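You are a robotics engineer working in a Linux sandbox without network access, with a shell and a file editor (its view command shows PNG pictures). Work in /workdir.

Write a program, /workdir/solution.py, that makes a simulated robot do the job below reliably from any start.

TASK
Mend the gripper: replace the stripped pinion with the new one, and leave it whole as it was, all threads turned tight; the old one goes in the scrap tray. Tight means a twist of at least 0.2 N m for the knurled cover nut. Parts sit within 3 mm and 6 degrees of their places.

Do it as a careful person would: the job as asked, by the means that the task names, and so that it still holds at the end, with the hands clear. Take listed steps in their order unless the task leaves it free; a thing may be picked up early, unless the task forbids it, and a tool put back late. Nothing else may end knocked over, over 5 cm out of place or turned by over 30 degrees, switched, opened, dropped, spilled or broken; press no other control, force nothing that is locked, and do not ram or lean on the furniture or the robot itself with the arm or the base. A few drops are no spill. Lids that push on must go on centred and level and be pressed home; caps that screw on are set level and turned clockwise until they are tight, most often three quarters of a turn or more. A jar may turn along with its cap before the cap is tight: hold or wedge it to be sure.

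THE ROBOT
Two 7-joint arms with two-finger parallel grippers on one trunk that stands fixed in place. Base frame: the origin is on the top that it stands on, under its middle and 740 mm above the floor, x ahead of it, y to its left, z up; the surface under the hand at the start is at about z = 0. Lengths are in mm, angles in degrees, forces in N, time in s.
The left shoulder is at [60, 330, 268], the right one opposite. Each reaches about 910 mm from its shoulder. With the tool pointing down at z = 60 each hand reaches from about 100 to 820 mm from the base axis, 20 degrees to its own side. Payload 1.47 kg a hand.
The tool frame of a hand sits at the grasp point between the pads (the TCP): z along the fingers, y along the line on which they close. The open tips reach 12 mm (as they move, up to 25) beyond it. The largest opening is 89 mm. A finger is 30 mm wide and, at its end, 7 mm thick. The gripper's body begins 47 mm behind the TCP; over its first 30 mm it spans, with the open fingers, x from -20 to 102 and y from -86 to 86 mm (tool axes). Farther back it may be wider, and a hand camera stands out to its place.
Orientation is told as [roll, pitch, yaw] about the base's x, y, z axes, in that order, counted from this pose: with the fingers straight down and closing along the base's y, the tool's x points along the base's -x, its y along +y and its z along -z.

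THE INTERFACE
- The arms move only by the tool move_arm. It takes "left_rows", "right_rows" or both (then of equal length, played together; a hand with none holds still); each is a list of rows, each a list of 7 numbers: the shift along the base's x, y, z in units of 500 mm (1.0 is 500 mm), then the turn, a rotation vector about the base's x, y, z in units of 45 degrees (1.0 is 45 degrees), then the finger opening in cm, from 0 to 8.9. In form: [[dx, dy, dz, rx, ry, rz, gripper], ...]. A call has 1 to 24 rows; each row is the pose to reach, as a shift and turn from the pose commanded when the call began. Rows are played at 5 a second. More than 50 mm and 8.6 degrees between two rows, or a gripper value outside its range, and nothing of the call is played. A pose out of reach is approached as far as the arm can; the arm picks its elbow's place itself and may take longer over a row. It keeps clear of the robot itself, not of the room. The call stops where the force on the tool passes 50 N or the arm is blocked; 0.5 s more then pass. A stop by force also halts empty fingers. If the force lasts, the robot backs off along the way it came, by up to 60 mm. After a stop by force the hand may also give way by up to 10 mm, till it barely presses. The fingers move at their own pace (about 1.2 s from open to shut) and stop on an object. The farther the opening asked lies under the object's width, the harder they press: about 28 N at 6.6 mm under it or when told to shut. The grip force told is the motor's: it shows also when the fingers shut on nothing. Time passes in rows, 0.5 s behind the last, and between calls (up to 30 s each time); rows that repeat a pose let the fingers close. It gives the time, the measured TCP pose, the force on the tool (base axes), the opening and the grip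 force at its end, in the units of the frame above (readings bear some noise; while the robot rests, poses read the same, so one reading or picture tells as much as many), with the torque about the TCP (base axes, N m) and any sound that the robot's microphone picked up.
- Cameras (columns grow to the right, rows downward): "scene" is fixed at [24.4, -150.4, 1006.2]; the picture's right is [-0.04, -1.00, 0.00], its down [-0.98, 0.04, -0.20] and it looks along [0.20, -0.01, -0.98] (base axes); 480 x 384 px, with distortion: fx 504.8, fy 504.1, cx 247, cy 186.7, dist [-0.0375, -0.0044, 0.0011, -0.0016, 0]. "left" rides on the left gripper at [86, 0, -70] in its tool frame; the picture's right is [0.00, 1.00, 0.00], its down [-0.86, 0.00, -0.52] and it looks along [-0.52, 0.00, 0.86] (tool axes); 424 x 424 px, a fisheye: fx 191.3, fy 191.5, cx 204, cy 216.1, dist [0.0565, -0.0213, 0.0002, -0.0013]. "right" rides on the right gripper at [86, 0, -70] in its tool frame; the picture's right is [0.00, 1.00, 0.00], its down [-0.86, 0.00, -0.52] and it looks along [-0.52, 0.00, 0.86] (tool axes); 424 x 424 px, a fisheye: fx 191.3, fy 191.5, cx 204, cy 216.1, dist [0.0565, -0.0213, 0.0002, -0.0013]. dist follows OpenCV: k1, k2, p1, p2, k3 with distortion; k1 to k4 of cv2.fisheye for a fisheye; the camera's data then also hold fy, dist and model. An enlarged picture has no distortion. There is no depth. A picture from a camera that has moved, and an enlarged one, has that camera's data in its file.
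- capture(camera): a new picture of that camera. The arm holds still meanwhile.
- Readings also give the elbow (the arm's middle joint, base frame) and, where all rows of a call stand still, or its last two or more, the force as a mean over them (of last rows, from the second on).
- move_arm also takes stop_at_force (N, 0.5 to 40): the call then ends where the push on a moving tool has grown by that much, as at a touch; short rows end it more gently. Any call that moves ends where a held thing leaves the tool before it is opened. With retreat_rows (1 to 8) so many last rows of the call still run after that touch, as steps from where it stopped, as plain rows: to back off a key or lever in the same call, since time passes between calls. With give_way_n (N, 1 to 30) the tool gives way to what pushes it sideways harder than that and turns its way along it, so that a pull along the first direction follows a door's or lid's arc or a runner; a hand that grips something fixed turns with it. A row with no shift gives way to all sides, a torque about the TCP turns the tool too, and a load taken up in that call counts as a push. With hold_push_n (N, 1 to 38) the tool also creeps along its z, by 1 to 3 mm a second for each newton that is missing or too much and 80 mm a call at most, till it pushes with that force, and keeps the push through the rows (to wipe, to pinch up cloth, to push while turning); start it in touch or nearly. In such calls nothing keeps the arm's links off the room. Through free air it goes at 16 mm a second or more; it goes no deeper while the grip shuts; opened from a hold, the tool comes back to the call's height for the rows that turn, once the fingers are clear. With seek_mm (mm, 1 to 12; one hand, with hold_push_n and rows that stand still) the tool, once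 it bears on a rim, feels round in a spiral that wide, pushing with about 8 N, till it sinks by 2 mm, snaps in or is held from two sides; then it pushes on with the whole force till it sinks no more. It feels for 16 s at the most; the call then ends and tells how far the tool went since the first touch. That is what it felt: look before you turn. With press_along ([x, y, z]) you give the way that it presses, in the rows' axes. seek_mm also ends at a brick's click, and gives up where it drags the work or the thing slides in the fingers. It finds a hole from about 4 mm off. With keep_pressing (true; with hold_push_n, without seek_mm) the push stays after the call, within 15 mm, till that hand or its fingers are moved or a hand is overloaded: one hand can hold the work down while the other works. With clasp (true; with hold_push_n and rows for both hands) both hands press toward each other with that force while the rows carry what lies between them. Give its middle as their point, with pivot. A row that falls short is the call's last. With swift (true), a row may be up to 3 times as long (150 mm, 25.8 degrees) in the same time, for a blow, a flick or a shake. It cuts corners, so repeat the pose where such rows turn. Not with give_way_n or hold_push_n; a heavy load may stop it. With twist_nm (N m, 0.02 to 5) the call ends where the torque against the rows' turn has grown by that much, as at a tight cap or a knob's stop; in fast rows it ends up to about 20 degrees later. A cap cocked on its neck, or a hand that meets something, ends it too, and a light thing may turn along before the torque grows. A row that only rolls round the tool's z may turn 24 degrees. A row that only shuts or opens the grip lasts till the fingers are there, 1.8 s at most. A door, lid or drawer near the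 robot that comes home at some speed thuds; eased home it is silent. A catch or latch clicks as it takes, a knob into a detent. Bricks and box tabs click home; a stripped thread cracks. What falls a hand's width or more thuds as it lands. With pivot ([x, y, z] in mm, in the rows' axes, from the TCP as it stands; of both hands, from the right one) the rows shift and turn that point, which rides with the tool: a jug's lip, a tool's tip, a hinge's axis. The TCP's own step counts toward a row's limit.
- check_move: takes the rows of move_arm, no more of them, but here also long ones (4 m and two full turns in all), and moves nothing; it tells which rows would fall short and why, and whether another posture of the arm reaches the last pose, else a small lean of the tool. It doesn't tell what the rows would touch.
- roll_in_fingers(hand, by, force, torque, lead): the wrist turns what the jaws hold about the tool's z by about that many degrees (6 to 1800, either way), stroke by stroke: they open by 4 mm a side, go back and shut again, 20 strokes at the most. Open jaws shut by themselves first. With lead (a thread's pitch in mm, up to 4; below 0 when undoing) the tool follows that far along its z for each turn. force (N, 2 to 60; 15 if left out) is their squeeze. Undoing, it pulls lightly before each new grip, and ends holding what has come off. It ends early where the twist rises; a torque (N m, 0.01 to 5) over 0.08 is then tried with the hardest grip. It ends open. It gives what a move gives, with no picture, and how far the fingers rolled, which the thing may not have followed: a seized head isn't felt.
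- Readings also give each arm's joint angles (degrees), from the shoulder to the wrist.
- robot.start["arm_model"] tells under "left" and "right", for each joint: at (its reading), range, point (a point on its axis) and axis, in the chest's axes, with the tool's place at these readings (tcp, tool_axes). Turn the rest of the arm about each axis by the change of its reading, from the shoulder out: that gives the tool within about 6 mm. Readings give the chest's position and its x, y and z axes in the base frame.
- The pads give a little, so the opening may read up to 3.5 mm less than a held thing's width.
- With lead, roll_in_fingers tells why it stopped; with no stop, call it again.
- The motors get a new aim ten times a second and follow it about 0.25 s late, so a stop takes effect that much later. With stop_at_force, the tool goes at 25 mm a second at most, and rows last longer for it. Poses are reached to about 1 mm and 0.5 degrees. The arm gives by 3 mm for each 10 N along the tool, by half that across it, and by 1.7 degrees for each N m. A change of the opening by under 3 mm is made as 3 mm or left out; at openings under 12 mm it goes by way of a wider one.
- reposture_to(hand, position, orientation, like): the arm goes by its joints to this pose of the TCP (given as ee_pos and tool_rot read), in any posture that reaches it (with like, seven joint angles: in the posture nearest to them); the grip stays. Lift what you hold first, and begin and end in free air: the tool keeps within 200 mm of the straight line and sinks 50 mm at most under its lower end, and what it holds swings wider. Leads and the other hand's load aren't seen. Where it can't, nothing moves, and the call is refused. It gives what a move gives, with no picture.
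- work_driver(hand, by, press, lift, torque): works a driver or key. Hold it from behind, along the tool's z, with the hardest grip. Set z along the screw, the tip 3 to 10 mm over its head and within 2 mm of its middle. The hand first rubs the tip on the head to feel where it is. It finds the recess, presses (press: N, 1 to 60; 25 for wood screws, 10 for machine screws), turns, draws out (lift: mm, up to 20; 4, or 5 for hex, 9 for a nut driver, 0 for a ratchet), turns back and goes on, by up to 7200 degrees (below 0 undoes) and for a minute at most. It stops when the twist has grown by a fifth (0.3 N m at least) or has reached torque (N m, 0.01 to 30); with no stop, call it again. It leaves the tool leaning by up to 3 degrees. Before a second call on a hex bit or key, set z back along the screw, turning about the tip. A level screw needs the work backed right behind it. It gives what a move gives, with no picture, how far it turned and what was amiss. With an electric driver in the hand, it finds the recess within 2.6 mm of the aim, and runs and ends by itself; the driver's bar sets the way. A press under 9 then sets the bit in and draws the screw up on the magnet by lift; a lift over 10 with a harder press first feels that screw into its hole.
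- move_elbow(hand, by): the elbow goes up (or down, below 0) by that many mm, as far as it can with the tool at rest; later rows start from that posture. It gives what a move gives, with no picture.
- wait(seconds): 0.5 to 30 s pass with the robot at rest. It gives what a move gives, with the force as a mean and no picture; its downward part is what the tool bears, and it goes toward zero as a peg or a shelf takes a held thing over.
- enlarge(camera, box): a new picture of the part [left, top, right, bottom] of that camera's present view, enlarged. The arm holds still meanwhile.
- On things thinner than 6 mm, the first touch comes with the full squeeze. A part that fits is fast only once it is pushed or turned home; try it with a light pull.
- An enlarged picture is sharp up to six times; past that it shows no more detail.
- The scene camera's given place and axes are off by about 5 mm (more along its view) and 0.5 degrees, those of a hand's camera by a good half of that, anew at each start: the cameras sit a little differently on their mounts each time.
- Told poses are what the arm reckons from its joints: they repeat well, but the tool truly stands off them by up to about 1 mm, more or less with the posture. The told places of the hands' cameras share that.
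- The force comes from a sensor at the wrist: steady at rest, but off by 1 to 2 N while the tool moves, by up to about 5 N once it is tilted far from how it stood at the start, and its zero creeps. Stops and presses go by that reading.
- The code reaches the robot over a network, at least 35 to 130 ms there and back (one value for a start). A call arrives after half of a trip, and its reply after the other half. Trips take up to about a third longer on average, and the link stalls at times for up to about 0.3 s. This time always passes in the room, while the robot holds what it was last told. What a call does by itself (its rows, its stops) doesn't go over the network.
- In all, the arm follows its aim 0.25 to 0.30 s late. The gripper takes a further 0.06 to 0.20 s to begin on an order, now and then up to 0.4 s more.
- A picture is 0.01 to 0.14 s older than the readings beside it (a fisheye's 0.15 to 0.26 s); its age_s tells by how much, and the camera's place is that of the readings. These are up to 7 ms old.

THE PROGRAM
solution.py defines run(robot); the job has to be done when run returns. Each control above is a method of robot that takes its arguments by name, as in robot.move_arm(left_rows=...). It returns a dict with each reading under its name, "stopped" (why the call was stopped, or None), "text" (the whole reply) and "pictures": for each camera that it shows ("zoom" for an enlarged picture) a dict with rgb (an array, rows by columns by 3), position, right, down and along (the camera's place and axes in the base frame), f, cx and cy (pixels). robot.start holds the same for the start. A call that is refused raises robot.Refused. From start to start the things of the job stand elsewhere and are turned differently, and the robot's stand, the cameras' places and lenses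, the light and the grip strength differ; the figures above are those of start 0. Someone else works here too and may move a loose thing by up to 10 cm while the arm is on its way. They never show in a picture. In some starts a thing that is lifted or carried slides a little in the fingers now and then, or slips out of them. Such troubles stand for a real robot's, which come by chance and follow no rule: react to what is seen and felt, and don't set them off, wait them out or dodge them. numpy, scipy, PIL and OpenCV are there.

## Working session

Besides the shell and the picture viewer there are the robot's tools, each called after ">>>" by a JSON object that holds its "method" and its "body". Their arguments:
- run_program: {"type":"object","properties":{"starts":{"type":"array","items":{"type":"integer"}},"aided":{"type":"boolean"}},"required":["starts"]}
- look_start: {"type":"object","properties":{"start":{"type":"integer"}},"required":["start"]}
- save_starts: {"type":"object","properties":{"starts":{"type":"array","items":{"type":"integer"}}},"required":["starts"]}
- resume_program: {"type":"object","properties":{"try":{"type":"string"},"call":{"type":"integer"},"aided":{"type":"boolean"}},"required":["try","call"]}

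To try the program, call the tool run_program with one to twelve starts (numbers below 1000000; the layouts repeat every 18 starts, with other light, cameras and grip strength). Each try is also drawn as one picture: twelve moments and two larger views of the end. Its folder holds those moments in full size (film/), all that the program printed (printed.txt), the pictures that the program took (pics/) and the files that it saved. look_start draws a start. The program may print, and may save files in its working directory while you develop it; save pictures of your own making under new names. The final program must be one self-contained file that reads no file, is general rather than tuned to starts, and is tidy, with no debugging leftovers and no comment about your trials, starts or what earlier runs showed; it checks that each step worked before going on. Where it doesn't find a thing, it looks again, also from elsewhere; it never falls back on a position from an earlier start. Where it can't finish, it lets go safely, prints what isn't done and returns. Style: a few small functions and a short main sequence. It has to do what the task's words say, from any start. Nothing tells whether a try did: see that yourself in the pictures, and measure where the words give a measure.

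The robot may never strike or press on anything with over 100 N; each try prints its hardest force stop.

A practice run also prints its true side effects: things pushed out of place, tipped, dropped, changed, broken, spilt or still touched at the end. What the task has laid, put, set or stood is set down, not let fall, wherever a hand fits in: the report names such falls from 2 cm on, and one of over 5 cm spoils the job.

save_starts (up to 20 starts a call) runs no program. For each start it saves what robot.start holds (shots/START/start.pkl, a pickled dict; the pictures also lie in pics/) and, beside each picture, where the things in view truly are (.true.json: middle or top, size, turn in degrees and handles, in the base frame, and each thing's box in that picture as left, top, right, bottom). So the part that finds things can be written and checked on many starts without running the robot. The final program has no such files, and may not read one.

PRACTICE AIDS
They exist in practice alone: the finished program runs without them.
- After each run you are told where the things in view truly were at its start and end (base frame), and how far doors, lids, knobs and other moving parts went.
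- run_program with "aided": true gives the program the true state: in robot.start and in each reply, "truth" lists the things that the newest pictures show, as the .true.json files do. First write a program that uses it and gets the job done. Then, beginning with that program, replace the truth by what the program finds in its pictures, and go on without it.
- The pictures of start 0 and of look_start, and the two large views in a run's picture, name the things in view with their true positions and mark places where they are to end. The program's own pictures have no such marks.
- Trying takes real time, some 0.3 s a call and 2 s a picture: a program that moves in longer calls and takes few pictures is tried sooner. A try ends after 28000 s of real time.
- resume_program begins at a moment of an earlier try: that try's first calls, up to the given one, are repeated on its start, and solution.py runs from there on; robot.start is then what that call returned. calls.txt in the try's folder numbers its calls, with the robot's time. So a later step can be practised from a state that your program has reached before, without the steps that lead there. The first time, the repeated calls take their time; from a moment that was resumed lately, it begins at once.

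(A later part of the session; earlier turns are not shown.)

```bash
cd /workdir/runs; grep -v '^  \[' 016_start10/log.txt | cut -c1-200; echo; echo ==== 0; grep -v '^  \[' 016_start0/log.txt | tail -60 | cut -c1-200
```

```text
==== STEP survey
FIT fit001 closed gearbox guess [309.2 -88.4 101. ] -44.66 -> [308.81 -86.89 103.93] -44.92 score 0.69 TRUE [308.0, -88.0] top 101.0 yaw -45.0 tilt 0
FIT fit002 closed gearbox guess [309.2 -88.4 101. ] -44.66 -> [306.27 -86.63 103.44] -45.08 score 0.71 TRUE [308.0, -88.0] top 101.0 yaw -45.0 tilt 0
FIT fit003 closed gearbox guess [309.2 -88.4 101. ] -44.66 -> [305.31 -89.51 104.02] -45.06 score 0.72 TRUE [308.0, -88.0] top 101.0 yaw -45.0 tilt 0
FIT fit004 closed gearbox guess [309.2 -88.4 101. ] -44.66 -> [307.33 -90.95 103.76] -45.1 score 0.72 TRUE [308.0, -88.0] top 101.0 yaw -45.0 tilt 0
CAL [-0.53 -3.32  1.44 -0.09 -0.22 -0.12] [307.4  -88.71 101.  ] -45.0 tray [173.96 137.5   14.  ] leaflet [560.06  24.73 119.14]
NOTICED new pinion None [ 288.4  -207.71   26.  ]
==== STEP take_off_nuts
FIT fit005 nut guess [340.63 -55.47 101.  ] -45.0 -> [340.55 -55.53 101.  ] -45.05 score 0.7 TRUE [341.0, -55.0] top 101.0 yaw -45.0 tilt 0
FIT fit006 nut guess [340.55 -55.53 101.  ] -45.05 -> [340.56 -55.77 101.  ] -39.76 score 0.59 TRUE [341.0, -55.0] top 101.0 yaw -45.0 tilt 0
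FIT fit007 nut guess [ 127.68 -148.71   15.  ] 104.5 -> [ 127.54 -148.56   15.  ] 97.78 score 0.6 TRUE [128.0, -149.0] top 15.0 yaw 143.0 tilt 0
FIT fit008 nut guess [ 274.17 -121.95  101.  ] -45.0 -> [ 274.16 -121.47  101.  ] -54.37 score 0.55 TRUE [274.0, -122.0] top 101.0 yaw -45.0 tilt 0
FIT fit009 nut guess [ 274.16 -121.47  101.  ] -54.37 -> [ 274.07 -121.68  101.  ] -43.04 score 0.54 TRUE [274.0, -122.0] top 101.0 yaw -45.0 tilt 0
FIT fit010 nut guess [ 487.66 -148.96   15.  ] 135.4 -> [ 486.73 -148.     15.  ] 146.1 score 0.56 TRUE [488.0, -148.0] top 15.0 yaw -171.0 tilt 0
==== STEP take_off_cover
FIT fit011 cover guess [307.4  -88.71 101.  ] -45.0 -> [307.51 -88.57 101.  ] -44.97 score 0.71 TRUE [308.0, -88.0] top 101.0 yaw -45.0 tilt 0
FIT fit012 cover guess [307.51 -88.57 101.  ] -44.97 -> [307.   -88.28 101.  ] -44.91 score 0.66 TRUE [308.0, -88.0] top 101.0 yaw -45.0 tilt 0
FIT fit013 cover guess [ 207.2  -289.19   20.  ] 104.89 -> [ 207.22 -289.91   20.  ] 100.59 score 0.68 TRUE [208.0, -290.0] top 20.0 yaw -79.0 tilt 0
==== STEP scrap_old_pinion
FIT fit014 stripped pinion guess [307.4  -88.71  96.  ] -45.0 -> [307.1  -88.13  96.  ] -44.91 score 0.53 TRUE [308.0, -88.0] top 96.0 yaw -45.0 tilt 0
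FIT fit015 stripped pinion guess [307.1  -88.13  96.  ] -44.91 -> [306.8  -88.13  96.  ] -44.95 score 0.55 TRUE [308.0, -88.0] top 96.0 yaw -45.0 tilt 0
FIT fit016 stripped pinion guess [174.   133.59  30.  ] 104.95 -> [173.93 133.56  30.  ] 105.01 score 0.57 TRUE [174.0, 133.0] top 30.0 yaw -53.0 tilt 0
==== STEP fit_new_pinion
FIT fit017 new pinion guess [ 288.4  -207.71   26.  ] 26.57 -> [ 289.22 -204.17   26.  ] 27.3 score 0.74 TRUE [289.0, -204.0] top 26.0 yaw -40.0 tilt 0
FIT fit018 new pinion guess [ 289.22 -204.17   26.  ] 27.3 -> [ 289.27 -203.84   26.  ] 27.36 score 0.75 TRUE [289.0, -204.0] top 26.0 yaw -40.0 tilt 0
FIT fit019 new pinion guess [306.92 -88.87 130.27] -22.24 -> [308.34 -89.04 130.53] -22.24 score 0.48 TRUE [307.0, -88.0] top 131.0 yaw -120.0 tilt 0
HOLD [  6.1   -0.   -11.81] 0.16 -> [  7.13   0.44 -11.65] 0.06
SEAT new pinion touched True off [ 1.25 -0.42  9.65  0.26]
FIT fit020 new pinion guess [307.68 -88.76 131.26] -22.24 -> [307.57 -88.89 131.19] -22.24 score 0.49 TRUE [306.0, -88.0] top 132.0 yaw -120.0 tilt 0
HOLD [  7.13   0.44 -11.65] 0.06 -> [  6.9    0.2  -11.51] 0.06
SEAT new pinion touched True off [ 0.97 -0.31  9.79  0.16]
FIT fit021 new pinion guess [306.85 -88.79 130.98] -19.34 -> [306.57 -87.92 131.29] -19.34 score 0.46 TRUE [306.0, -88.0] top 131.0 yaw -117.0 tilt 1
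HOLD [  6.9    0.2  -11.51] 0.06 -> [  6.25   0.9  -11.2 ] 0.06
SEAT new pinion touched True off [ 0.29  0.63 15.7  -0.14]
FIT fit022 new pinion guess [308.12 -88.7  131.8 ] -25.64 -> [307.88 -89.15 132.15] -25.64 score 0.46 TRUE [307.0, -89.0] top 132.0 yaw -124.0 tilt 1
HOLD [  6.25   0.9  -11.2 ] 0.06 -> [  6.19   0.48 -10.95] 0.06
SEAT new pinion touched True off [ 0.51 -0.09 16.55  0.16]
FIT fit023 new pinion guess [306.87 -88.69 131.45] -16.44 -> [307.46 -88.95 130.86] -16.44 score 0.48 TRUE [306.0, -89.0] top 131.0 yaw -114.0 tilt 1
HOLD [  6.19   0.48 -10.95] 0.06 -> [  6.87   0.31 -11.23] 0.06
SEAT new pinion touched True off [ 0.48 -0.75 10.17  0.16]
FIT fit024 new pinion guess [307.02 -88.21 131.54] -28.84 -> [306.93 -88.34 131.3 ] -28.84 score 0.46 TRUE [306.0, -88.0] top 132.0 yaw -127.0 tilt 1
HOLD [  6.87   0.31 -11.23] 0.06 -> [  6.72   0.19 -11.27] 0.06
SEAT new pinion touched True off [ 0.11  0.37 17.03 -0.24]
FIT fit025 new pinion guess [148.06  -9.14  26.  ] -0.04 -> [147.74  -9.2   26.  ] -8.35 score 0.76 TRUE [147.0, -9.0] top 26.0 yaw -98.0 tilt 0
FIT fit026 new pinion guess [147.74  -9.2   26.  ] -8.35 -> [146.9   -8.87  26.  ] -8.37 score 0.74 TRUE [147.0, -9.0] top 26.0 yaw -98.0 tilt 0
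FIT fit027 new pinion guess [146.9   -8.87  26.  ] -8.37 -> [146.24  -8.86  26.  ] -8.33 score 0.72 TRUE [147.0, -9.0] top 26.0 yaw -98.0 tilt 0
FIT fit028 new pinion guess [307.88 -88.19 131.2 ] 112.67 -> [307.17 -88.24 130.79] 112.67 score 0.43 TRUE [308.0, -89.0] top 130.0 yaw -90.0 tilt 0
HOLD [ -0.11  -0.   -11.  ] -0.03 -> [  0.04   0.48 -10.6 ] -0.03
SEAT new pinion touched True off [-0.26 -0.34 17.2  -0.33]
FIT fit029 new pinion guess [307.78 -89.15 131.3 ] 112.17 -> [307.97 -88.78 131.19] 112.17 score 0.43 TRUE [309.0, -89.0] top 131.0 yaw -91.0 tilt 0
HOLD [  0.04   0.48 -10.6 ] -0.03 -> [  0.2    0.2  -10.51] -0.03
SEAT new pinion touched True off [-0.17  0.31 16.59  0.17]
FIT fit030 new pinion guess [307.63 -88.56 132.09] 115.67 -> [307.34 -88.44 131.26] 115.67 score 0.51 TRUE [308.0, -89.0] top 131.0 yaw -87.0 tilt 0
HOLD [  0.2    0.2  -10.51] -0.03 -> [  0.35   0.46 -11.04] -0.03
SEAT new pinion touched True off [-0.04 -0.55 16.36 -0.13]
FIT fit031 new pinion guess [306.61 -88.53 131.36] 109.87 -> [306.81 -88.82 131.58] 109.87 score 0.46 TRUE [308.0, -89.0] top 131.0 yaw -93.0 tilt 0
HOLD [  0.35   0.46 -11.04] -0.03 -> [  0.03   0.47 -10.63] -0.03
SEAT new pinion touched True off [-0.13  0.36 17.17  0.17]
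FIT fit032 new pinion guess [308.01 -89.04 131.27] 118.67 -> [308.2  -89.04 131.08] 118.67 score 0.51 TRUE [309.0, -89.0] top 131.0 yaw -84.0 tilt 0
HOLD [  0.03   0.47 -10.63] -0.03 -> [ -0.02   0.39 -10.72] -0.03
SEAT new pinion touched True off [ 0.27  0.19 17.08 -0.03]
FIT fit033 new pinion guess [306.46 -89.39 130.88] 106.57 -> [306.45 -89.36 130.87] 106.57 score 0.48 TRUE [307.0, -90.0] top 131.0 yaw -96.0 tilt 1
HOLD [ -0.02   0.39 -10.72] -0.03 -> [  0.05   0.49 -10.53] -0.03
SEAT new pinion touched True off [-0.08 -0.42 17.67  0.17]
FIT fit034 new pinion guess [147.74  -8.51  26.  ] 104.87 -> [147.95  -8.83  26.  ] 104.87 score 0.75 TRUE [148.0, -9.0] top 26.0 yaw -98.0 tilt 0
FIT fit035 new pinion guess [147.95  -8.83  26.  ] 104.87 -> [148.24  -8.98  26.  ] 104.77 score 0.74 TRUE [148.0, -9.0] top 26.0 yaw -98.0 tilt 0
FIT fit036 new pinion guess [148.24  -8.98  26.  ] 104.77 -> [148.05  -8.76  26.  ] 104.85 score 0.75 TRUE [148.0, -9.0] top 26.0 yaw -98.0 tilt 0
FIT fit037 new pinion guess [308.31 -89.17 131.9 ] 112.25 -> [306.84 -88.65 131.41] 112.25 score 0.44 TRUE [308.0, -89.0] top 131.0 yaw -91.0 tilt 0
HOLD [ -0.12   0.   -11.1 ] -0.15 -> [  0.07   0.42 -10.89] -0.15
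SEAT new pinion touched True off [-0.52  0.21 16.31 -0.35]
FIT fit038 new pinion guess [306.95 -88.13 131.11] 112.15 -> [307.12 -88.46 131.17] 112.15 score 0.5 TRUE [308.0, -89.0] top 131.0 yaw -91.0 tilt 0
HOLD [  0.07   0.42 -10.89] -0.15 -> [ -0.04   0.51 -10.83] -0.15
SEAT new pinion touched True off [ 0.06 -0.04 16.67 -0.15]
FIT fit039 new pinion guess [307.6  -88.5  131.07] 115.35 -> [307.7  -88.45 131.17] 115.35 score 0.5 TRUE [309.0, -89.0] top 131.0 yaw -87.0 tilt 0
HOLD [ -0.04   0.51 -10.83] -0.15 -> [ -0.17   0.57 -10.54] -0.15
SEAT new pinion touched True off [-0.17 -0.68 10.46  0.05]
FIT fit040 new pinion guess [307.06 -87.84 131.46] 109.55 -> [307.11 -88.52 131.25] 109.55 score 0.47 TRUE [308.0, -89.0] top 131.0 yaw -93.0 tilt 1
HOLD [ -0.17   0.57 -10.54] -0.15 -> [ -0.27   0.57 -10.55] -0.15
SEAT new pinion touched True off [-0.07 -0.45 17.15 -0.15]
FIT fit041 new pinion guess [307.87 -89.54 132.05] 118.35 -> [308.05 -89.37 131.47] 118.35 score 0.49 TRUE [309.0, -90.0] top 131.0 yaw -84.0 tilt 0
HOLD [ -0.27   0.57 -10.55] -0.15 -> [ -0.28   0.37 -10.73] -0.15
SEAT new pinion touched True off [ 0.07  0.04 16.37 -0.15]
FIT fit042 new pinion guess [307.37 -89.33 131.66] 106.35 -> [307.2  -89.37 131.28] 106.35 score 0.51 TRUE [308.0, -89.0] top 132.0 yaw -96.0 tilt 1
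HOLD [ -0.28   0.37 -10.73] -0.15 -> [ -0.36   0.36 -10.82] -0.15
SEAT new pinion touched True off [-0.75 -0.19 16.48 -0.15]
FIT fit043 new pinion guess [ 207.76 -189.31   26.  ] 105.05 -> [ 207.78 -188.9    26.  ] 104.87 score 0.73 TRUE [209.0, -189.0] top 26.0 yaw -98.0 tilt 0
FIT fit044 new pinion guess [ 207.78 -188.9    26.  ] 104.87 -> [ 208.32 -189.12   26.  ] 104.82 score 0.75 TRUE [209.0, -189.0] top 26.0 yaw -98.0 tilt 0
FIT fit045 new pinion guess [ 208.32 -189.12   26.  ] 104.82 -> [ 207.93 -188.93   26.  ] 104.89 score 0.74 TRUE [209.0, -189.0] top 26.0 yaw -98.0 tilt 0
FIT fit046 new pinion guess [307.74 -88.46 130.2 ] 112.39 -> [307.17 -89.45 130.98] 112.39 score 0.47 TRUE [308.0, -90.0] top 131.0 yaw -90.0 tilt 0
HOLD [  0.09  -0.   -10.9 ] 0.09 -> [ -0.22   0.75 -10.42] 0.09
SEAT new pinion touched True off [ 0.09  0.22 16.98  0.08]
FIT fit047 new pinion guess [307.11 -88.4  131.38] 112.59 -> [307.6  -87.57 132.64] 112.59 score 0.52 TRUE [309.0, -88.0] top 133.0 yaw -90.0 tilt 0
HOLD [ -0.22   0.75 -10.42] 0.09 -> [ 0.38  0.07 -8.96] 0.09
SEAT new pinion touched True off [-0.23 -0.08 17.24  0.38]
FIT fit048 new pinion guess [307.32 -88.51 132.94] 115.39 -> [306.95 -88.58 132.36] 115.39 score 0.48 TRUE [308.0, -89.0] top 133.0 yaw -87.0 tilt 0
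HOLD [ 0.38  0.07 -8.96] 0.09 -> [ 0.52  0.52 -9.34] 0.09
SEAT new pinion touched True off [-0.26 -0.01 15.86  0.18]
FIT fit049 new pinion guess [307.5  -88.24 132.46] 109.59 -> [307.71 -88.71 132.53] 109.59 score 0.46 TRUE [309.0, -89.0] top 132.0 yaw -93.0 tilt 0
HOLD [ 0.52  0.52 -9.34] 0.09 -> [ 0.11  0.45 -9.07] 0.09
SEAT new pinion touched True off [ 0.15  0.03 17.63  0.28]
FIT fit050 new pinion guess [307.92 -89.48 133.03] 118.79 -> [308.06 -89.43 132.95] 118.79 score 0.47 TRUE [309.0, -90.0] top 133.0 yaw -84.0 tilt 0
HOLD [ 0.11  0.45 -9.07] 0.09 -> [ 0.05  0.43 -8.95] 0.09
SEAT new pinion touched True off [ 0.01  0.14 16.35 -0.02]
FIT fit051 new pinion guess [306.57 -89.49 133.45] 106.49 -> [306.63 -88.54 132.36] 106.49 score 0.5 TRUE [307.0, -90.0] top 133.0 yaw -96.0 tilt 0
HOLD [ 0.05  0.43 -8.95] 0.09 -> [ 0.66  0.2  -9.74] 0.09
SEAT new pinion touched True off [-0.56 -0.05 16.36  0.18]
FIT fit052 new pinion guess [ 207.55 -188.59   26.  ] 104.89 -> [ 207.34 -189.4    26.  ] 104.89 score 0.72 TRUE [208.0, -190.0] top 26.0 yaw -98.0 tilt 0
FIT fit053 new pinion guess [ 207.34 -189.4    26.  ] 104.89 -> [ 207.7  -189.83   26.  ] 104.82 score 0.75 TRUE [208.0, -190.0] top 26.0 yaw -98.0 tilt 0
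FIT fit054 new pinion guess [ 207.7  -189.83   26.  ] 104.82 -> [ 207.28 -189.68   26.  ] 104.85 score 0.73 TRUE [208.0, -190.0] top 26.0 yaw -98.0 tilt 0
FIT fit055 new pinion guess [308.04 -87.88 130.7 ] 112.55 -> [307.09 -87.84 130.93] 112.55 score 0.5 TRUE [308.0, -88.0] top 131.0 yaw -90.0 tilt 0
HOLD [  0.64  -0.   -11.6 ] -0.05 -> [  1.33   0.55 -11.37] 0.05
SEAT new pinion touched True off [-0.12 -0.17 16.83 -0.45]
FIT fit056 new pinion guess [307.09 -89.21 131.53] 112.15 -> [307.5  -89.54 131.92] 112.15 score 0.47 TRUE [308.0, -90.0] top 132.0 yaw -91.0 tilt 0
HOLD [  1.33   0.55 -11.37] 0.05 -> [  0.91   0.38 -10.78] 0.05
SEAT new pinion touched True off [-0.03  0.37 16.72 -0.25]
FIT fit057 new pinion guess [307.38 -87.81 132.12] 115.35 -> [307.42 -87.92 131.65] 115.35 score 0.49 TRUE [308.0, -88.0] top 131.0 yaw -87.0 tilt 0
HOLD [  0.91   0.38 -10.78] 0.05 -> [  1.01   0.39 -11.15] 0.15
SEAT new pinion touched True off [-0.1   0.1   0.55  0.05]
FIT fit058 new pinion guess [307.4  -88.71  96.  ] 109.55 -> [307.58 -88.66  97.01] 109.54 score 0.71 TRUE [308.0, -88.0] top 96.0 yaw -93.0 tilt 0
SITS new pinion across 0.59 along -0.84
==== STEP fit_cover
FIT fit059 cover guess [ 207.22 -289.91   20.  ] 100.59 -> [ 207.81 -289.43   20.  ] 100.76 score 0.78 TRUE [208.0, -290.0] top 20.0 yaw -79.0 tilt 0
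FIT fit060 cover guess [ 207.81 -289.43   20.  ] 100.76 -> [ 207.31 -289.37   20.  ] 100.56 score 0.71 TRUE [208.0, -290.0] top 20.0 yaw -79.0 tilt 0
FIT fit061 cover guess [308.23 -88.4  131.71] 135.26 -> [308.09 -89.18 132.89] 135.54 score 0.75 TRUE [308.0, -89.0] top 133.0 yaw -45.0 tilt 0
HOLD [  0.62  -0.   -12.8 ] 0.06 -> [  0.24   0.16 -11.81] 0.44
SEAT cover touched True off [0.22 0.27 0.49 0.04]
FIT fit062 cover guess [307.4  -88.71 101.  ] 135.04 -> [307.33 -88.52 101.06] 134.24 score 0.63 TRUE [308.0, -88.0] top 101.0 yaw -46.0 tilt 0
SITS cover across 0.2 along 0.06
==== STEP fit_nuts
FIT fit063 nut guess [ 127.54 -148.56   15.  ] 97.78 -> [ 127.85 -148.62   15.  ] 108.33 score 0.57 TRUE [128.0, -149.0] top 15.0 yaw 143.0 tilt 0
FIT fit064 nut guess [ 127.85 -148.62   15.  ] 108.33 -> [ 127.48 -148.53   15.  ] 118.18 score 0.54 TRUE [128.0, -149.0] top 15.0 yaw 143.0 tilt 0
FIT fit065 nut guess [340.82 -55.35 126.3 ] 44.78 -> [341.66 -53.74 125.87] 44.78 score 0.53 TRUE [341.0, -55.0] top 126.0 yaw 83.0 tilt 1
HOLD [ -0.24   0.   -14.  ] 0.28 -> [  0.97   0.48 -14.23] 0.08
SEAT nut touched True off [ 0.12  0.8  -0.43  0.18]
FIT fit066 nut guess [340.63 -55.47 107.  ] 45.18 -> [339.43 -56.42 109.25] 45.16 score 0.75 TRUE [341.0, -55.0] top 107.0 yaw 82.0 tilt 0
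SITS nut across 0.21 along -2.72
FIT fit067 nut guess [340.63 -55.47 107.  ] 45.16 -> [340.47 -55.31 107.  ] 36.66 score 0.68 TRUE [341.0, -55.0] top 107.0 yaw 82.0 tilt 0
FIT fit068 nut guess [340.47 -55.31 107.  ] 36.66 -> [340.46 -55.26 107.  ] 45.42 score 0.69 TRUE [341.0, -55.0] top 107.0 yaw 82.0 tilt 0
BEARS in the stroke from -0.03
TWIST idle 0.02 gripped -0.02
FIT fit069 nut guess [340.63 -55.47 101.  ] 0.0 -> [342.2  -56.12 103.71] 0.4 score 0.62 TRUE [341.0, -55.0] top 101.0 yaw 63.0 tilt 0
SITS nut across 0.16 along -3.2
FIT fit070 nut guess [ 486.73 -148.     15.  ] 146.1 -> [ 487.29 -147.89   15.  ] 145.6 score 0.64 TRUE [488.0, -148.0] top 15.0 yaw -171.0 tilt 0
FIT fit071 nut guess [ 487.29 -147.89   15.  ] 145.6 -> [ 487.06 -148.03   15.  ] 153.07 score 0.57 TRUE [488.0, -148.0] top 15.0 yaw -171.0 tilt 0
FIT fit072 nut guess [ 274.29 -122.04  127.7 ] -135.13 -> [ 276.09 -121.02  125.86] -135.13 score 0.57 TRUE [275.0, -122.0] top 124.0 yaw -77.0 tilt 1
HOLD [ -0.18  -0.   -14.3 ] 0.47 -> [ -2.18   0.54 -16.04] 0.47
SEAT nut touched True off [-0.24 -0.21  4.76  0.17]
FIT fit073 nut guess [ 274.22 -121.95  124.26] -134.83 -> [ 273.54 -122.14  124.14] -134.83 score 0.57 TRUE [272.0, -123.0] top 122.0 yaw -77.0 tilt 1
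HOLD [ -2.18   0.54 -16.04] 0.47 -> [ -1.98   0.33 -16.06] 0.47
SEAT nut touched True off [-0.33 -0.8   4.74 -0.33]
FIT fit074 nut guess [ 273.45 -122.25  124.34] -135.33 -> [ 272.6  -123.03  123.35] -135.33 score 0.54 TRUE [272.0, -123.0] top 123.0 yaw -78.0 tilt 1
HOLD [ -1.98   0.33 -16.06] 0.47 -> [ -0.75   0.22 -17.05] 0.47
SEAT nut touched True off [0.79 0.68 0.75 0.27]
FIT fit075 nut guess [ 274.17 -121.95  107.  ] -134.73 -> [ 275.52 -120.69  109.74] -135.2 score 0.66 TRUE [274.0, -122.0] top 107.0 yaw -77.0 tilt 0
SITS nut across 0.13 along -3.31
FIT fit076 nut guess [ 274.17 -121.95  107.  ] -135.2 -> [ 274.49 -121.8   107.  ] -141.92 score 0.64 TRUE [274.0, -122.0] top 107.0 yaw -77.0 tilt 0
FIT fit077 nut guess [ 274.49 -121.8   107.  ] -141.92 -> [ 274.23 -121.8   107.  ] -152.23 score 0.74 TRUE [274.0, -122.0] top 107.0 yaw -77.0 tilt 0
BEARS in the stroke from 0.83
TWIST idle 0.01 gripped 0.07
FIT fit078 nut guess [ 274.17 -121.95  101.  ] 0.0 -> [ 275.68 -121.93  103.69] 0.46 score 0.67 TRUE [274.0, -122.0] top 101.0 yaw -96.0 tilt 0
SITS nut across 0.24 along -3.08
==== STEP check_tray

==== 0
SEAT new pinion touched True off [ 0.27  0.06 16.73  0.01]
FIT fit023 new pinion guess [ 305.18 -179.68  131.43] 90.16 -> [ 305.52 -179.53  131.21] 90.16 score 0.69 TRUE [306.0, -181.0] top 131.0 yaw 23.0 tilt 1
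HOLD [  0.72   0.29 -11.57] -7.84 -> [  0.87   0.33 -11.8 ] -7.84
SEAT new pinion touched True off [ 0.17 -0.33 16.6   0.01]
FIT fit024 new pinion guess [ 304.87 -178.84  131.1 ] 93.16 -> [ 304.98 -178.95  130.79] 93.16 score 0.7 TRUE [305.0, -181.0] top 131.0 yaw 26.0 tilt 0
HOLD [  0.87   0.33 -11.8 ] -7.84 -> [  0.84   0.25 -11.91] -7.84
SEAT new pinion touched True off [-0.05  0.2  -0.01  0.11]
FIT fit025 new pinion guess [ 305.14 -179.19   96.  ] 87.26 -> [ 305.17 -179.18   96.93] 87.11 score 0.7 TRUE [305.0, -180.0] top 96.0 yaw 19.0 tilt 0
SITS new pinion across 0.5 along -0.79
==== STEP fit_cover
FIT fit026 cover guess [ 205.11 -299.38   20.  ] 70.52 -> [ 205.19 -299.13   20.  ] 70.54 score 0.79 TRUE [205.0, -300.0] top 20.0 yaw -110.0 tilt 0
FIT fit027 cover guess [ 205.19 -299.13   20.  ] 70.54 -> [ 205.03 -299.4    20.  ] 70.6 score 0.68 TRUE [205.0, -300.0] top 20.0 yaw -110.0 tilt 0
FIT fit028 cover guess [ 305.38 -179.23  131.7 ] 90.0 -> [ 305.06 -179.23  132.03] 89.92 score 0.75 TRUE [305.0, -180.0] top 132.0 yaw -90.0 tilt 0
HOLD [  0.09   0.   -12.6 ] 0.1 -> [ -0.01   0.01 -12.27] 0.02
SEAT cover touched True off [-0.45  0.38 -0.07 -0.12]
FIT fit029 cover guess [ 305.14 -179.19  101.  ] 90.02 -> [ 304.56 -178.76  101.06] 89.88 score 0.6 TRUE [305.0, -179.0] top 101.0 yaw -90.0 tilt 0
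SITS cover across 0.7 along 0.16
==== STEP fit_nuts
FIT fit030 nut guess [ 104.88 -158.07   15.  ] 110.03 -> [ 104.81 -157.89   15.  ] 112.38 score 0.66 TRUE [105.0, -159.0] top 15.0 yaw 119.0 tilt 0
FIT fit031 nut guess [ 104.81 -157.89   15.  ] 112.38 -> [ 104.88 -158.11   15.  ] 119.82 score 0.66 TRUE [105.0, -159.0] top 15.0 yaw 119.0 tilt 0
FIT fit032 nut guess [ 258.41 -180.03  125.6 ] 0.02 -> [ 258.98 -179.79  125.27] 0.02 score 0.51 TRUE [257.0, -180.0] top 126.0 yaw 21.0 tilt 0
HOLD [  0.46  -0.   -15.2 ] 0.42 -> [  1.09   0.15 -15.73] 0.32
SEAT nut touched True off [ 1.16 -0.16 -1.03 -0.03]
FIT fit033 nut guess [ 258.14 -179.3   107.  ] 0.12 -> [ 256.89 -179.36  109.26] -0.41 score 0.71 TRUE [258.0, -180.0] top 107.0 yaw 22.0 tilt 0
SITS nut across 0.15 along -2.58
FIT fit034 nut guess [ 258.14 -179.3   107.  ] -0.41 -> [ 258.12 -179.48  107.  ] -8.19 score 0.67 TRUE [258.0, -180.0] top 107.0 yaw 22.0 tilt 0
FIT fit035 nut guess [ 258.12 -179.48  107.  ] -8.19 -> [ 258.05 -179.21  107.  ] -0.24 score 0.68 TRUE [258.0, -180.0] top 107.0 yaw 22.0 tilt 0
BEARS in the stroke from -0.03
TWIST idle -0.01 gripped 0.0
FIT fit036 nut guess [ 258.14 -179.3   101.  ] 0.0 -> [ 259.17 -180.1   103.14] -0.63 score 0.66 TRUE [258.0, -180.0] top 101.0 yaw -2.0 tilt 0
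SITS nut across 0.47 along -2.46
FIT fit037 nut guess [424.59 201.28  15.  ] 165.64 -> [424.07 201.79  15.  ] 165.64 score 0.61 TRUE [425.0, 201.0] top 15.0 yaw 176.0 tilt 0
FIT fit038 nut guess [424.07 201.79  15.  ] 165.64 -> [424.14 201.31  15.  ] 166.15 score 0.66 TRUE [425.0, 201.0] top 15.0 yaw 176.0 tilt 0
Traceback (most recent call last):
  File "solution.py", line 1108, in run
    steps[0](bench)
    ~~~~~~~~^^^^^^^
  File "solution.py", line 1077, in fit_nuts
    if not all([fit_nut(bench, nut) for nut in bench.nuts]):
                ~~~~~~~^^^^^^^^^^^^
  File "solution.py", line 1036, in fit_nut
    carry(bench, hand, nut, to_seat)
    ~~~~~^^^^^^^^^^^^^^^^^^^^^^^^^^^
  File "solution.py", line 862, in carry
    if deliver(bench, hand):
       ~~~~~~~^^^^^^^^^^^^^
  File "solution.py", line 962, in to_seat
    hover = travel(bench, hand, hovers)
  File "solution.py", line 662, in travel
    hand.follow(*route, raised(goal, hover))
    ~~~~~~~~~~~^^^^^^^^^^^^^^^^^^^^^^^^^^^^^
  File "solution.py", line 501, in follow
    return any(self.play(path[k:k + 24], **guards) for k in range(0, len(path), 24))
  File "solution.py", line 501, in <genexpr>
    return any(self.play(path[k:k + 24], **guards) for k in range(0, len(path), 24))
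               ~~~~~~~~~^^^^^^^^^^^^^^^^^^^^^^^^^^
  File "solution.py", line 496, in play
    raise Trouble(f"the {self.side} arm was held up: {reply['stopped'] or 'out of reach'}")
<run_path>.Trouble: the left arm was held up: out of reach
```

```bash
cd /workdir; grep -rl "seek_mm" dev runs/*/solution.py 2>/dev/null | head; ls dev dev/exp; grep -n "SEAT new" runs/0{0[5-9],1[0-5]}_start*/log.txt 2>/dev/null | cut -c1-130 | head -80
```

```text
dev:
base.py
build.py
exp
kin.py
lib0.py
m1.png
m11.npy
m2.png
mont.py
scenes0.png
scenes1.png
see.py
src
src_v1
t1.py
t2.py
t3.py
t4.py
t5.py
t6.py
t7.py
v.py
vis.py

dev/exp:
gripforce.py
twist.py
twist2.py
twist3.py
runs/011_start11/log.txt:159:SEAT new pinion (0, 0, 0) touched True off [-0.59 -1.36  3.52  0.24]
runs/011_start11/log.txt:166:SEAT new pinion (0, 0, 0) touched True off [ 0.27 -0.6  18.5   0.07]
runs/011_start11/log.txt:173:SEAT new pinion (1, 0, 4) touched True off [-0.4  -1.2   2.91  0.17]
runs/011_start11/log.txt:180:SEAT new pinion (-1, 0, -4) touched True off [ 0.02  0.29 18.19 -0.19]
runs/011_start11/log.txt:187:SEAT new pinion (0, 1, 8) touched True off [ 0.27 -0.09 11.91 -0.21]
runs/011_start11/log.txt:194:SEAT new pinion (0, -1, -8) touched True off [-0.06 -0.31 18.92 -0.24]
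runs/011_start11/log.txt:216:SEAT new pinion (0, 0, 0) touched True off [ 0.11 -1.13 18.19  0.21]
runs/011_start11/log.txt:223:SEAT new pinion (0, 0, 0) touched True off [ 0.46 -0.27 19.42  0.2 ]
runs/011_start11/log.txt:230:SEAT new pinion (1, 0, 4) touched True off [-0.14 -1.06 19.36 -0.19]
runs/011_start11/log.txt:237:SEAT new pinion (-1, 0, -4) touched True off [-0.18 -0.07 12.66  0.12]
runs/011_start11/log.txt:244:SEAT new pinion (0, 1, 8) touched True off [ 0.41 -0.48 12.82 -0.18]
runs/011_start11/log.txt:251:SEAT new pinion (0, -1, -8) touched True off [-0.07 -0.49 18.84 -0.16]
runs/011_start11/log.txt:273:SEAT new pinion (0, 0, 0) touched True off [ 0.22 -1.18 18.98 -0.3 ]
runs/011_start11/log.txt:280:SEAT new pinion (0, 0, 0) touched True off [ 0.27 -0.39 19.67 -0.18]
runs/011_start11/log.txt:287:SEAT new pinion (1, 0, 4) touched True off [-1.01 -0.36 20.28 -0.03]
runs/011_start11/log.txt:294:SEAT new pinion (-1, 0, -4) touched True off [ 0.55 -0.33 18.57  0.02]
runs/011_start11/log.txt:301:SEAT new pinion (0, 1, 8) touched True off [ 0.31 -1.07 19.71  0.07]
runs/011_start11/log.txt:308:SEAT new pinion (0, -1, -8) touched True off [-0.44 -0.12 19.48 -0.02]
runs/011_start11/log.txt:330:SEAT new pinion (0, 0, 0) touched True off [-0.45 -0.61  2.53  0.19]
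runs/011_start11/log.txt:337:SEAT new pinion (0, 0, 0) touched True off [ 0.05 -0.25  2.1  -0.04]
runs/011_start11/log.txt:344:SEAT new pinion (1, 0, 4) touched True off [-0.   -0.6  19.87 -0.07]
runs/011_start11/log.txt:351:SEAT new pinion (-1, 0, -4) touched True off [-0.16  0.06 12.57  0.04]
runs/011_start11/log.txt:358:SEAT new pinion (0, 1, 8) touched True off [ 0.96 -1.35 13.23 -0.07]
runs/011_start11/log.txt:365:SEAT new pinion (0, -1, -8) touched True off [-0.32 -0.15 18.96 -0.33]
runs/011_start11/log.txt:386:SEAT new pinion (0, 0, 0) touched True off [-0.38  0.04 20.56  0.08]
runs/011_start11/log.txt:393:SEAT new pinion (0, 0, 0) touched True off [-0.16 -1.16 18.1  -0.21]
runs/011_start11/log.txt:400:SEAT new pinion (1, 0, 4) touched True off [-0.25 -0.94  2.6  -0.01]
runs/011_start11/log.txt:407:SEAT new pinion (-1, 0, -4) touched True off [ 0.33  0.42 18.26 -0.36]
runs/011_start11/log.txt:414:SEAT new pinion (0, 1, 8) touched True off [ 0.56 -0.37 12.43  0.11]
runs/011_start11/log.txt:421:SEAT new pinion (0, -1, -8) touched True off [ 0.24 -0.09 19.34 -0.3 ]
runs/011_start13/log.txt:177:SEAT new pinion (0, 0, 0) touched True off [ 1.62 -0.39 18.25 -0.03]
runs/011_start13/log.txt:184:SEAT new pinion (0, 0, 0) touched True off [ 1.05 -0.62  2.04 -0.03]
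runs/011_start13/log.txt:191:SEAT new pinion (1, 0, 4) touched True off [ 0.94 -0.44 11.97 -0.02]
runs/011_start13/log.txt:198:SEAT new pinion (-1, 0, -4) touched True off [-0.19  0.17 18.09 -0.14]
runs/011_start13/log.txt:205:SEAT new pinion (0, 1, 8) touched True off [ 1.01  0.61 12.6   0.11]
runs/011_start13/log.txt:212:SEAT new pinion (0, -1, -8) touched True off [ 0.31 -0.7  12.22  0.26]
runs/011_start13/log.txt:233:SEAT new pinion (0, 0, 0) touched True off [ 0.39 -0.31 19.79  0.12]
runs/011_start13/log.txt:240:SEAT new pinion (0, 0, 0) touched True off [ 0.93 -0.17 19.35  0.26]
runs/011_start13/log.txt:247:SEAT new pinion (1, 0, 4) touched True off [ 0.33 -0.54 21.3   0.4 ]
runs/011_start13/log.txt:254:SEAT new pinion (-1, 0, -4) touched True off [ 0.81  0.12 12.96  0.04]
runs/011_start13/log.txt:261:SEAT new pinion (0, 1, 8) touched True off [ 0.4   0.48 18.52 -0.21]
runs/011_start13/log.txt:268:SEAT new pinion (0, -1, -8) touched True off [-0.61 -0.21 17.86  0.25]
runs/011_start13/log.txt:289:SEAT new pinion (0, 0, 0) touched True off [ 1.77 -0.95  2.68 -0.07]
runs/011_start13/log.txt:296:SEAT new pinion (0, 0, 0) touched True off [ 0.6  -0.02  1.39 -0.23]
runs/011_start9/log.txt:143:SEAT new pinion (0, 0, 0) touched True off [-0.13  0.01 21.37  0.18]
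runs/011_start9/log.txt:150:SEAT new pinion (0, 0, 0) touched True off [ 0.12 -0.14 20.75 -0.04]
runs/011_start9/log.txt:157:SEAT new pinion (1, 0, 4) touched True off [ 0.37 -0.35 20.91 -0.05]
runs/011_start9/log.txt:164:SEAT new pinion (-1, 0, -4) touched True off [ 0.64 -0.55 19.49  0.08]
runs/011_start9/log.txt:171:SEAT new pinion (0, 1, 8) touched True off [-0.14 -0.16 21.35  0.21]
runs/011_start9/log.txt:178:SEAT new pinion (0, -1, -8) touched True off [-0.43 -0.36 18.72 -0.28]
runs/011_start9/log.txt:200:SEAT new pinion (0, 0, 0) touched True off [-0.27 -0.09 19.47 -0.25]
runs/011_start9/log.txt:207:SEAT new pinion (0, 0, 0) touched True off [ 0.01 -0.26 19.67 -0.12]
runs/011_start9/log.txt:214:SEAT new pinion (1, 0, 4) touched True off [ 0.12 -0.47 18.44  0.25]
runs/011_start9/log.txt:221:SEAT new pinion (-1, 0, -4) touched True off [-0.01 -0.42  1.96 -0.04]
runs/011_start9/log.txt:228:SEAT new pinion (0, 1, 8) touched True off [ 0.96 -1.11 12.84  0.25]
runs/011_start9/log.txt:235:SEAT new pinion (0, -1, -8) touched True off [-0.25 -0.36 18.29  0.05]
runs/011_start9/log.txt:256:SEAT new pinion (0, 0, 0) touched True off [-0.27 -1.1   2.54  0.24]
runs/011_start9/log.txt:263:SEAT new pinion (0, 0, 0) touched True off [ 0.21 -0.81 17.74 -0.03]
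runs/011_start9/log.txt:270:SEAT new pinion (1, 0, 4) touched True off [-0.41 -1.24 12.63 -0.4 ]
runs/011_start9/log.txt:277:SEAT new pinion (-1, 0, -4) touched True off [-0.05  0.81 17.4   0.07]
runs/011_start9/log.txt:284:SEAT new pinion (0, 1, 8) touched True off [ 0.82 -0.23 17.13  0.04]
runs/011_start9/log.txt:291:SEAT new pinion (0, -1, -8) touched True off [-0.11 -0.32 18.82  0.38]
runs/011_start9/log.txt:313:SEAT new pinion (0, 0, 0) touched True off [ 0.24  0.12 20.91  0.06]
runs/011_start9/log.txt:320:SEAT new pinion (0, 0, 0) touched True off [ 1.11 -0.3  21.37  0.26]
runs/011_start9/log.txt:327:SEAT new pinion (1, 0, 4) touched True off [ 0.5  -0.38 21.02 -0.2 ]
runs/011_start9/log.txt:334:SEAT new pinion (-1, 0, -4) touched True off [-0.08 -0.39 19.13  0.13]
runs/011_start9/log.txt:341:SEAT new pinion (0, 1, 8) touched True off [-1.13  1.12 21.17 -0.09]
runs/011_start9/log.txt:348:SEAT new pinion (0, -1, -8) touched True off [ 0.61 -0.58 20.86  0.  ]
runs/011_start9/log.txt:369:SEAT new pinion (0, 0, 0) touched True off [ 0.1  -0.65 19.19  0.03]
runs/011_start9/log.txt:376:SEAT new pinion (0, 0, 0) touched True off [ 0.44 -1.43 18.09  0.17]
runs/011_start9/log.txt:383:SEAT new pinion (1, 0, 4) touched True off [-0.13 -0.11 18.6   0.09]
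runs/011_start9/log.txt:390:SEAT new pinion (-1, 0, -4) touched True off [0.04 0.12 1.57 0.19]
```

```bash
cd /workdir/runs; grep -n "" 016_start2/log.txt | sed -n '/FIT fit018/,/FIT fit021/p' | cut -c1-260; echo; tail -25 016_start0/log.txt | cut -c1-100 >/dev/null; grep -n "" 016_start0/log.txt | sed -n '/FIT fit038/,/Traceback/p' | cut -c1-330 | head -30; sed -n '/Trouble: the left/,$p' 016_start0/log.txt | cut -c1-300 | head -12; cat 016_start0/printed.txt
```

```text
154:FIT fit018 new pinion guess [ 187.9  -213.37   26.  ] 136.62 -> [ 187.39 -213.2    26.  ] 136.72 score 0.73 TRUE [189.0, -214.0] top 26.0 yaw 69.0 tilt 0
155:  [227 l n1 o26 ] t=311.6 [186.9, -213.1, 67.8] r=[-0.3, -0.1, 106.9] w=25.5 g=0.1 F=[-0.6, 0.1, -0.1] Tz=-0.01 j7=16.5 E=[157, 163, 494]
156:  [228 l n8 o26 {'stop_at_force': 6}] t=313.8 [188.4, -213.2, 37.1] r=[0.2, -0.2, 106.5] w=25.5 g=0.0 F=[-0.2, 0.3, 0.4] Tz=0.0 j7=16.8 E=[164, 151, 482]
157:  [229 l n1 o0 ] t=315.0 [188.4, -213.3, 37.1] r=[0.2, -0.1, 106.5] w=15.9 g=20.7 F=[0.1, 0.3, 0.5] Tz=0.0 j7=16.8 E=[164, 151, 482]
158:  [230 l n6 o0 {'stop_at_force': 8}] t=316.8 [188.0, -213.4, 43.9] r=[0.0, 0.1, 106.5] w=15.9 g=20.7 F=[-0.4, 0.2, 0.2] Tz=-0.01 j7=16.8 E=[162, 154, 485]
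159:  [231 l n7 o0 {'stop_at_force': 12}] t=318.8 [187.6, -213.1, 70.9] r=[0.0, 0.1, 106.5] w=15.9 g=21.1 F=[-0.4, 0.0, -0.1] Tz=0.01 j7=15.7 E=[157, 165, 496]
160:  [233 l n13 o0 ] t=322.1 [305.1, -80.9, 143.0] r=[-0.2, -0.2, 105.0] w=15.9 g=20.9 F=[0.5, 0.1, 0.3] Tz=0.01 j7=-12.0 E=[122, 261, 551]
161:FIT fit019 new pinion guess [305.03 -80.5  131.9 ] 112.72 -> [304.17 -79.53 131.6 ] 112.72 score 0.71 TRUE [306.0, -81.0] top 132.0 yaw 68.0 tilt 0
162:HOLD [  0.36   0.   -11.1 ] 7.72 -> [  0.85   0.77 -10.9 ] 7.72
163:  [236 l n1 o0 ] t=324.1 [305.5, -80.8, 134.0] r=[-0.1, 0.3, 105.0] w=15.9 g=21.0 F=[0.3, 0.2, 0.0] Tz=-0.01 j7=-11.8 E=[125, 259, 550]
164:  [237 l n1 o0 ] t=324.9 [305.4, -80.7, 128.8] r=[0.4, -0.2, 104.5] w=15.9 g=20.9 F=[-0.1, 0.1, 0.2] Tz=0.01 j7=-12.3 E=[129, 257, 548]
165:  [238 l n23 o0 {'stop_at_force': 5}] t=326.9 [305.1, -80.6, 123.8] r=[-0.1, -0.2, 104.5] w=15.9 g=20.7 F=[-0.7, 0.4, 0.3] Tz=0.01 j7=-11.5 E=[130, 255, 547] stopped in row 7 (left hand): the force on the tool changed by as much as was asked; the commanded
166:SEAT new pinion touched True off [-0.2  -0.13 17.2  -0.38]
167:  [240 l n3 o0 ] t=329.1 [305.4, -80.7, 141.8] r=[-0.1, 0.3, 105.0] w=15.9 g=20.2 F=[0.2, 0.1, 0.0] Tz=-0.01 j7=-12.2 E=[121, 261, 551]
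168:FIT fit020 new pinion guess [304.47 -80.12 130.89] 112.72 -> [304.49 -80.27 131.05] 112.72 score 0.69 TRUE [306.0, -81.0] top 131.0 yaw 68.0 tilt 0
169:HOLD [  0.85   0.77 -10.9 ] 7.72 -> [  0.78   0.67 -10.94] 7.72
170:  [243 l n1 o0 ] t=331.1 [305.4, -80.3, 134.3] r=[-0.2, -0.1, 107.5] w=15.9 g=21.0 F=[-0.4, 0.1, -0.1] Tz=-0.01 j7=-9.1 E=[125, 258, 550]
171:  [244 l n1 o0 ] t=331.9 [305.7, -80.3, 128.4] r=[0.3, -0.2, 108.0] w=15.9 g=21.2 F=[-0.6, 0.2, 0.2] Tz=0.01 j7=-8.9 E=[128, 257, 548]
172:  [245 l n23 o0 {'stop_at_force': 5}] t=333.9 [305.4, -80.4, 123.9] r=[-0.1, 0.3, 108.0] w=15.9 g=21.3 F=[-0.1, 0.4, 0.2] Tz=0.0 j7=-8.4 E=[128, 256, 548] stopped in row 7 (left hand): the force on the tool changed by as much as was asked; the commanded po
173:SEAT new pinion touched True off [ 0.09 -0.02 17.06  0.12]
174:  [247 l n3 o0 ] t=336.2 [305.5, -80.5, 142.3] r=[-0.2, -0.1, 108.0] w=15.9 g=20.6 F=[-0.1, 0.4, -0.2] Tz=0.0 j7=-9.0 E=[122, 261, 551]
175:FIT fit021 new pinion guess [304.66 -79.93 131.36] 115.72 -> [304.51 -79.86 131.11] 115.72 score 0.68 TRUE [306.0, -81.0] top 131.0 yaw 71.0 tilt 1

426:FIT fit038 nut guess [424.07 201.79  15.  ] 165.64 -> [424.14 201.31  15.  ] 166.15 score 0.66 TRUE [425.0, 201.0] top 15.0 yaw 176.0 tilt 0
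427:  [547 l n1 o36 ] t=600.0 [424.1, 202.1, 59.6] r=[0.0, 0.0, 165.6] w=35.6 g=0.2 F=[0.2, 0.9, -0.4] Tz=-0.01 j7=-0.2 E=[115, 290, 558]
428:  [548 l n8 o36 {'stop_at_force': 6}] t=602.2 [423.5, 201.1, 29.3] r=[-0.1, 0.0, 165.6] w=35.6 g=0.1 F=[0.2, 0.6, -0.3] Tz=-0.01 j7=-10.5 E=[127, 249, 546]
429:  [549 l n1 o0 ] t=603.6 [423.5, 201.1, 29.4] r=[0.0, 0.0, 165.6] w=25.7 g=28.1 F=[0.1, 0.5, 0.0] Tz=-0.01 j7=-10.5 E=[127, 249, 546]
430:  [550 l n6 o0 {'stop_at_force': 8}] t=605.4 [423.4, 200.7, 36.5] r=[-0.1, 0.0, 165.6] w=25.7 g=27.6 F=[0.1, 0.6, -1.1] Tz=-0.02 j7=-8.3 E=[124, 257, 549]
431:  [551 l n3 o0 {'stop_at_force': 12}] t=606.6 [423.4, 200.5, 47.5] r=[0.0, 0.0, 165.6] w=25.7 g=27.8 F=[0.2, 0.6, -1.2] Tz=-0.01 j7=-4.7 E=[119, 271, 554]
432:  [553 l n24 o0 ] t=612.2 [439.4, 90.4, 140.5] r=[0.3, 0.2, 28.8] w=25.7 g=27.8 F=[0.4, 0.7, -0.8] Tz=-0.01 j7=-93.1 E=[194, 403, 524]
433:  [554 l n11 o0 ] t=614.8 [385.5, -123.2, 140.6] r=[0.1, 0.1, 6.1] w=25.7 g=27.7 F=[0.1, 0.6, -1.3] Tz=-0.01 j7=-81.3 E=[333, 299, 382] left hand out of reach, approached as far as the arm can: row 9 (row 9: joint 1 at its end (1 is at the shoulder); short by 8.0 mm and 1.0 degrees)
434:Traceback (most recent call last):
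<run_path>.Trouble: the left arm was held up: out of reach

  [555 check] left hand would fall short: row 1, 2, 3, 4, 5, 6, 7, 8, 9, 10, 11, 12 (row 1: joint 1 at its end (1 is at the shoulder); short by 19.0 mm and 0.0 degrees; another posture of the arm reaches the last p
  [556 check] left hand would fall short: row 1, 2, 3, 4, 5, 6, 7, 8, 9, 10, 11, 12 (row 1: joint 1 at its end (1 is at the shoulder); short by 19.0 mm and 0.0 degrees; another posture of the arm reaches the last p
  [557 check] left hand would fall short: row 1, 2, 3, 4, 5, 6, 7, 8, 9, 10, 11, 12 (row 1: joint 1 at its end (1 is at the shoulder); short by 19.0 mm and 0.0 degrees; another posture of the arm reaches the last p
  [558 check] left hand would fall short: row 1, 2, 3, 4, 5, 6, 7, 8, 9, 10, 11, 12 (row 1: joint 1 at its end (1 is at the shoulder); short by 19.0 mm and 0.0 degrees; another posture of the arm reaches the last p
  [559 check] left hand would fall short: row 1, 2, 3, 4, 5, 6, 7, 8, 9, 10, 11, 12 (row 1: joint 1 at its end (1 is at the shoulder); short by 19.0 mm and 0.0 degrees; another posture of the arm reaches the last p
  [560 check] left hand would fall short: row 1, 2, 3, 4, 5, 6, 7, 8, 9, 10, 11, 12 (row 1: joint 1 at its end (1 is at the shoulder); short by 19.0 mm and 0.0 degrees; another posture of the arm reaches the last p
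  [561 check] left hand would fall short: row 1, 2, 3, 4, 5, 6, 7, 8, 9, 10, 11, 12 (row 1: joint 1 at its end (1 is at the shoulder); short by 141.0 mm and 0.0 degrees; another posture of the arm reaches the last 
  [562 check] left hand would fall short: row 1, 2, 3, 4, 5, 6, 7, 8, 9, 10, 11, 12 (row 1: joint 1 at its end (1 is at the shoulder); short by 141.0 mm and 0.0 degrees; another posture of the arm reaches the last 
  [563 check] left hand would fall short: row 1, 2, 3, 4, 5, 6, 7, 8, 9, 10, 11 (row 1: joint 1 at its end (1 is at the shoulder); short by 141.0 mm and 0.0 degrees; another posture of the arm reaches the last pose
  [564 check] left hand would fall short: row 1, 2, 3, 4, 5, 6, 7, 8, 9, 10, 11, 12 (row 1: joint 1 at its end (1 is at the shoulder); short by 19.0 mm and 0.0 degrees; another posture of the arm reaches the last p
Stopped: the left arm was held up: out of reach. Not done: fit nuts, check tray
The left hand could not be taken away: the left hand finds no way there
```

```bash
cd /workdir/runs; for d in 011_start* 015_start* 016_start*; do [ -f $d/log.txt ] && echo "$d $(grep -oP ' l n\d+ o0 .*w=2[4-6]\.\d g=\K[0-9.]+' $d/log.txt | sort -n | awk '{a[NR]=$1} END{print NR, a[1], a[int(NR/2)+1], a[NR]}')  R: $(grep -oP ' r n\d+ o0 .* g=\K[0-9.]+' $d/log.txt | sort -n | awk '{a[NR]=$1} END{print NR, a[int(NR/2)+1]}')"; done
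```

```text
011_start11 0     R: 0 
011_start13 0     R: 0 
011_start4 0     R: 0 
011_start9 0     R: 0 
016_start0 93 27.2 27.9 28.7  R: 8 27.7
016_start10 128 20.1 21.0 21.6  R: 1 0.1
016_start2 46 20.1 20.9 21.5  R: 1 0.1
016_start4 61 27.3 27.8 28.6  R: 8 27.7
```

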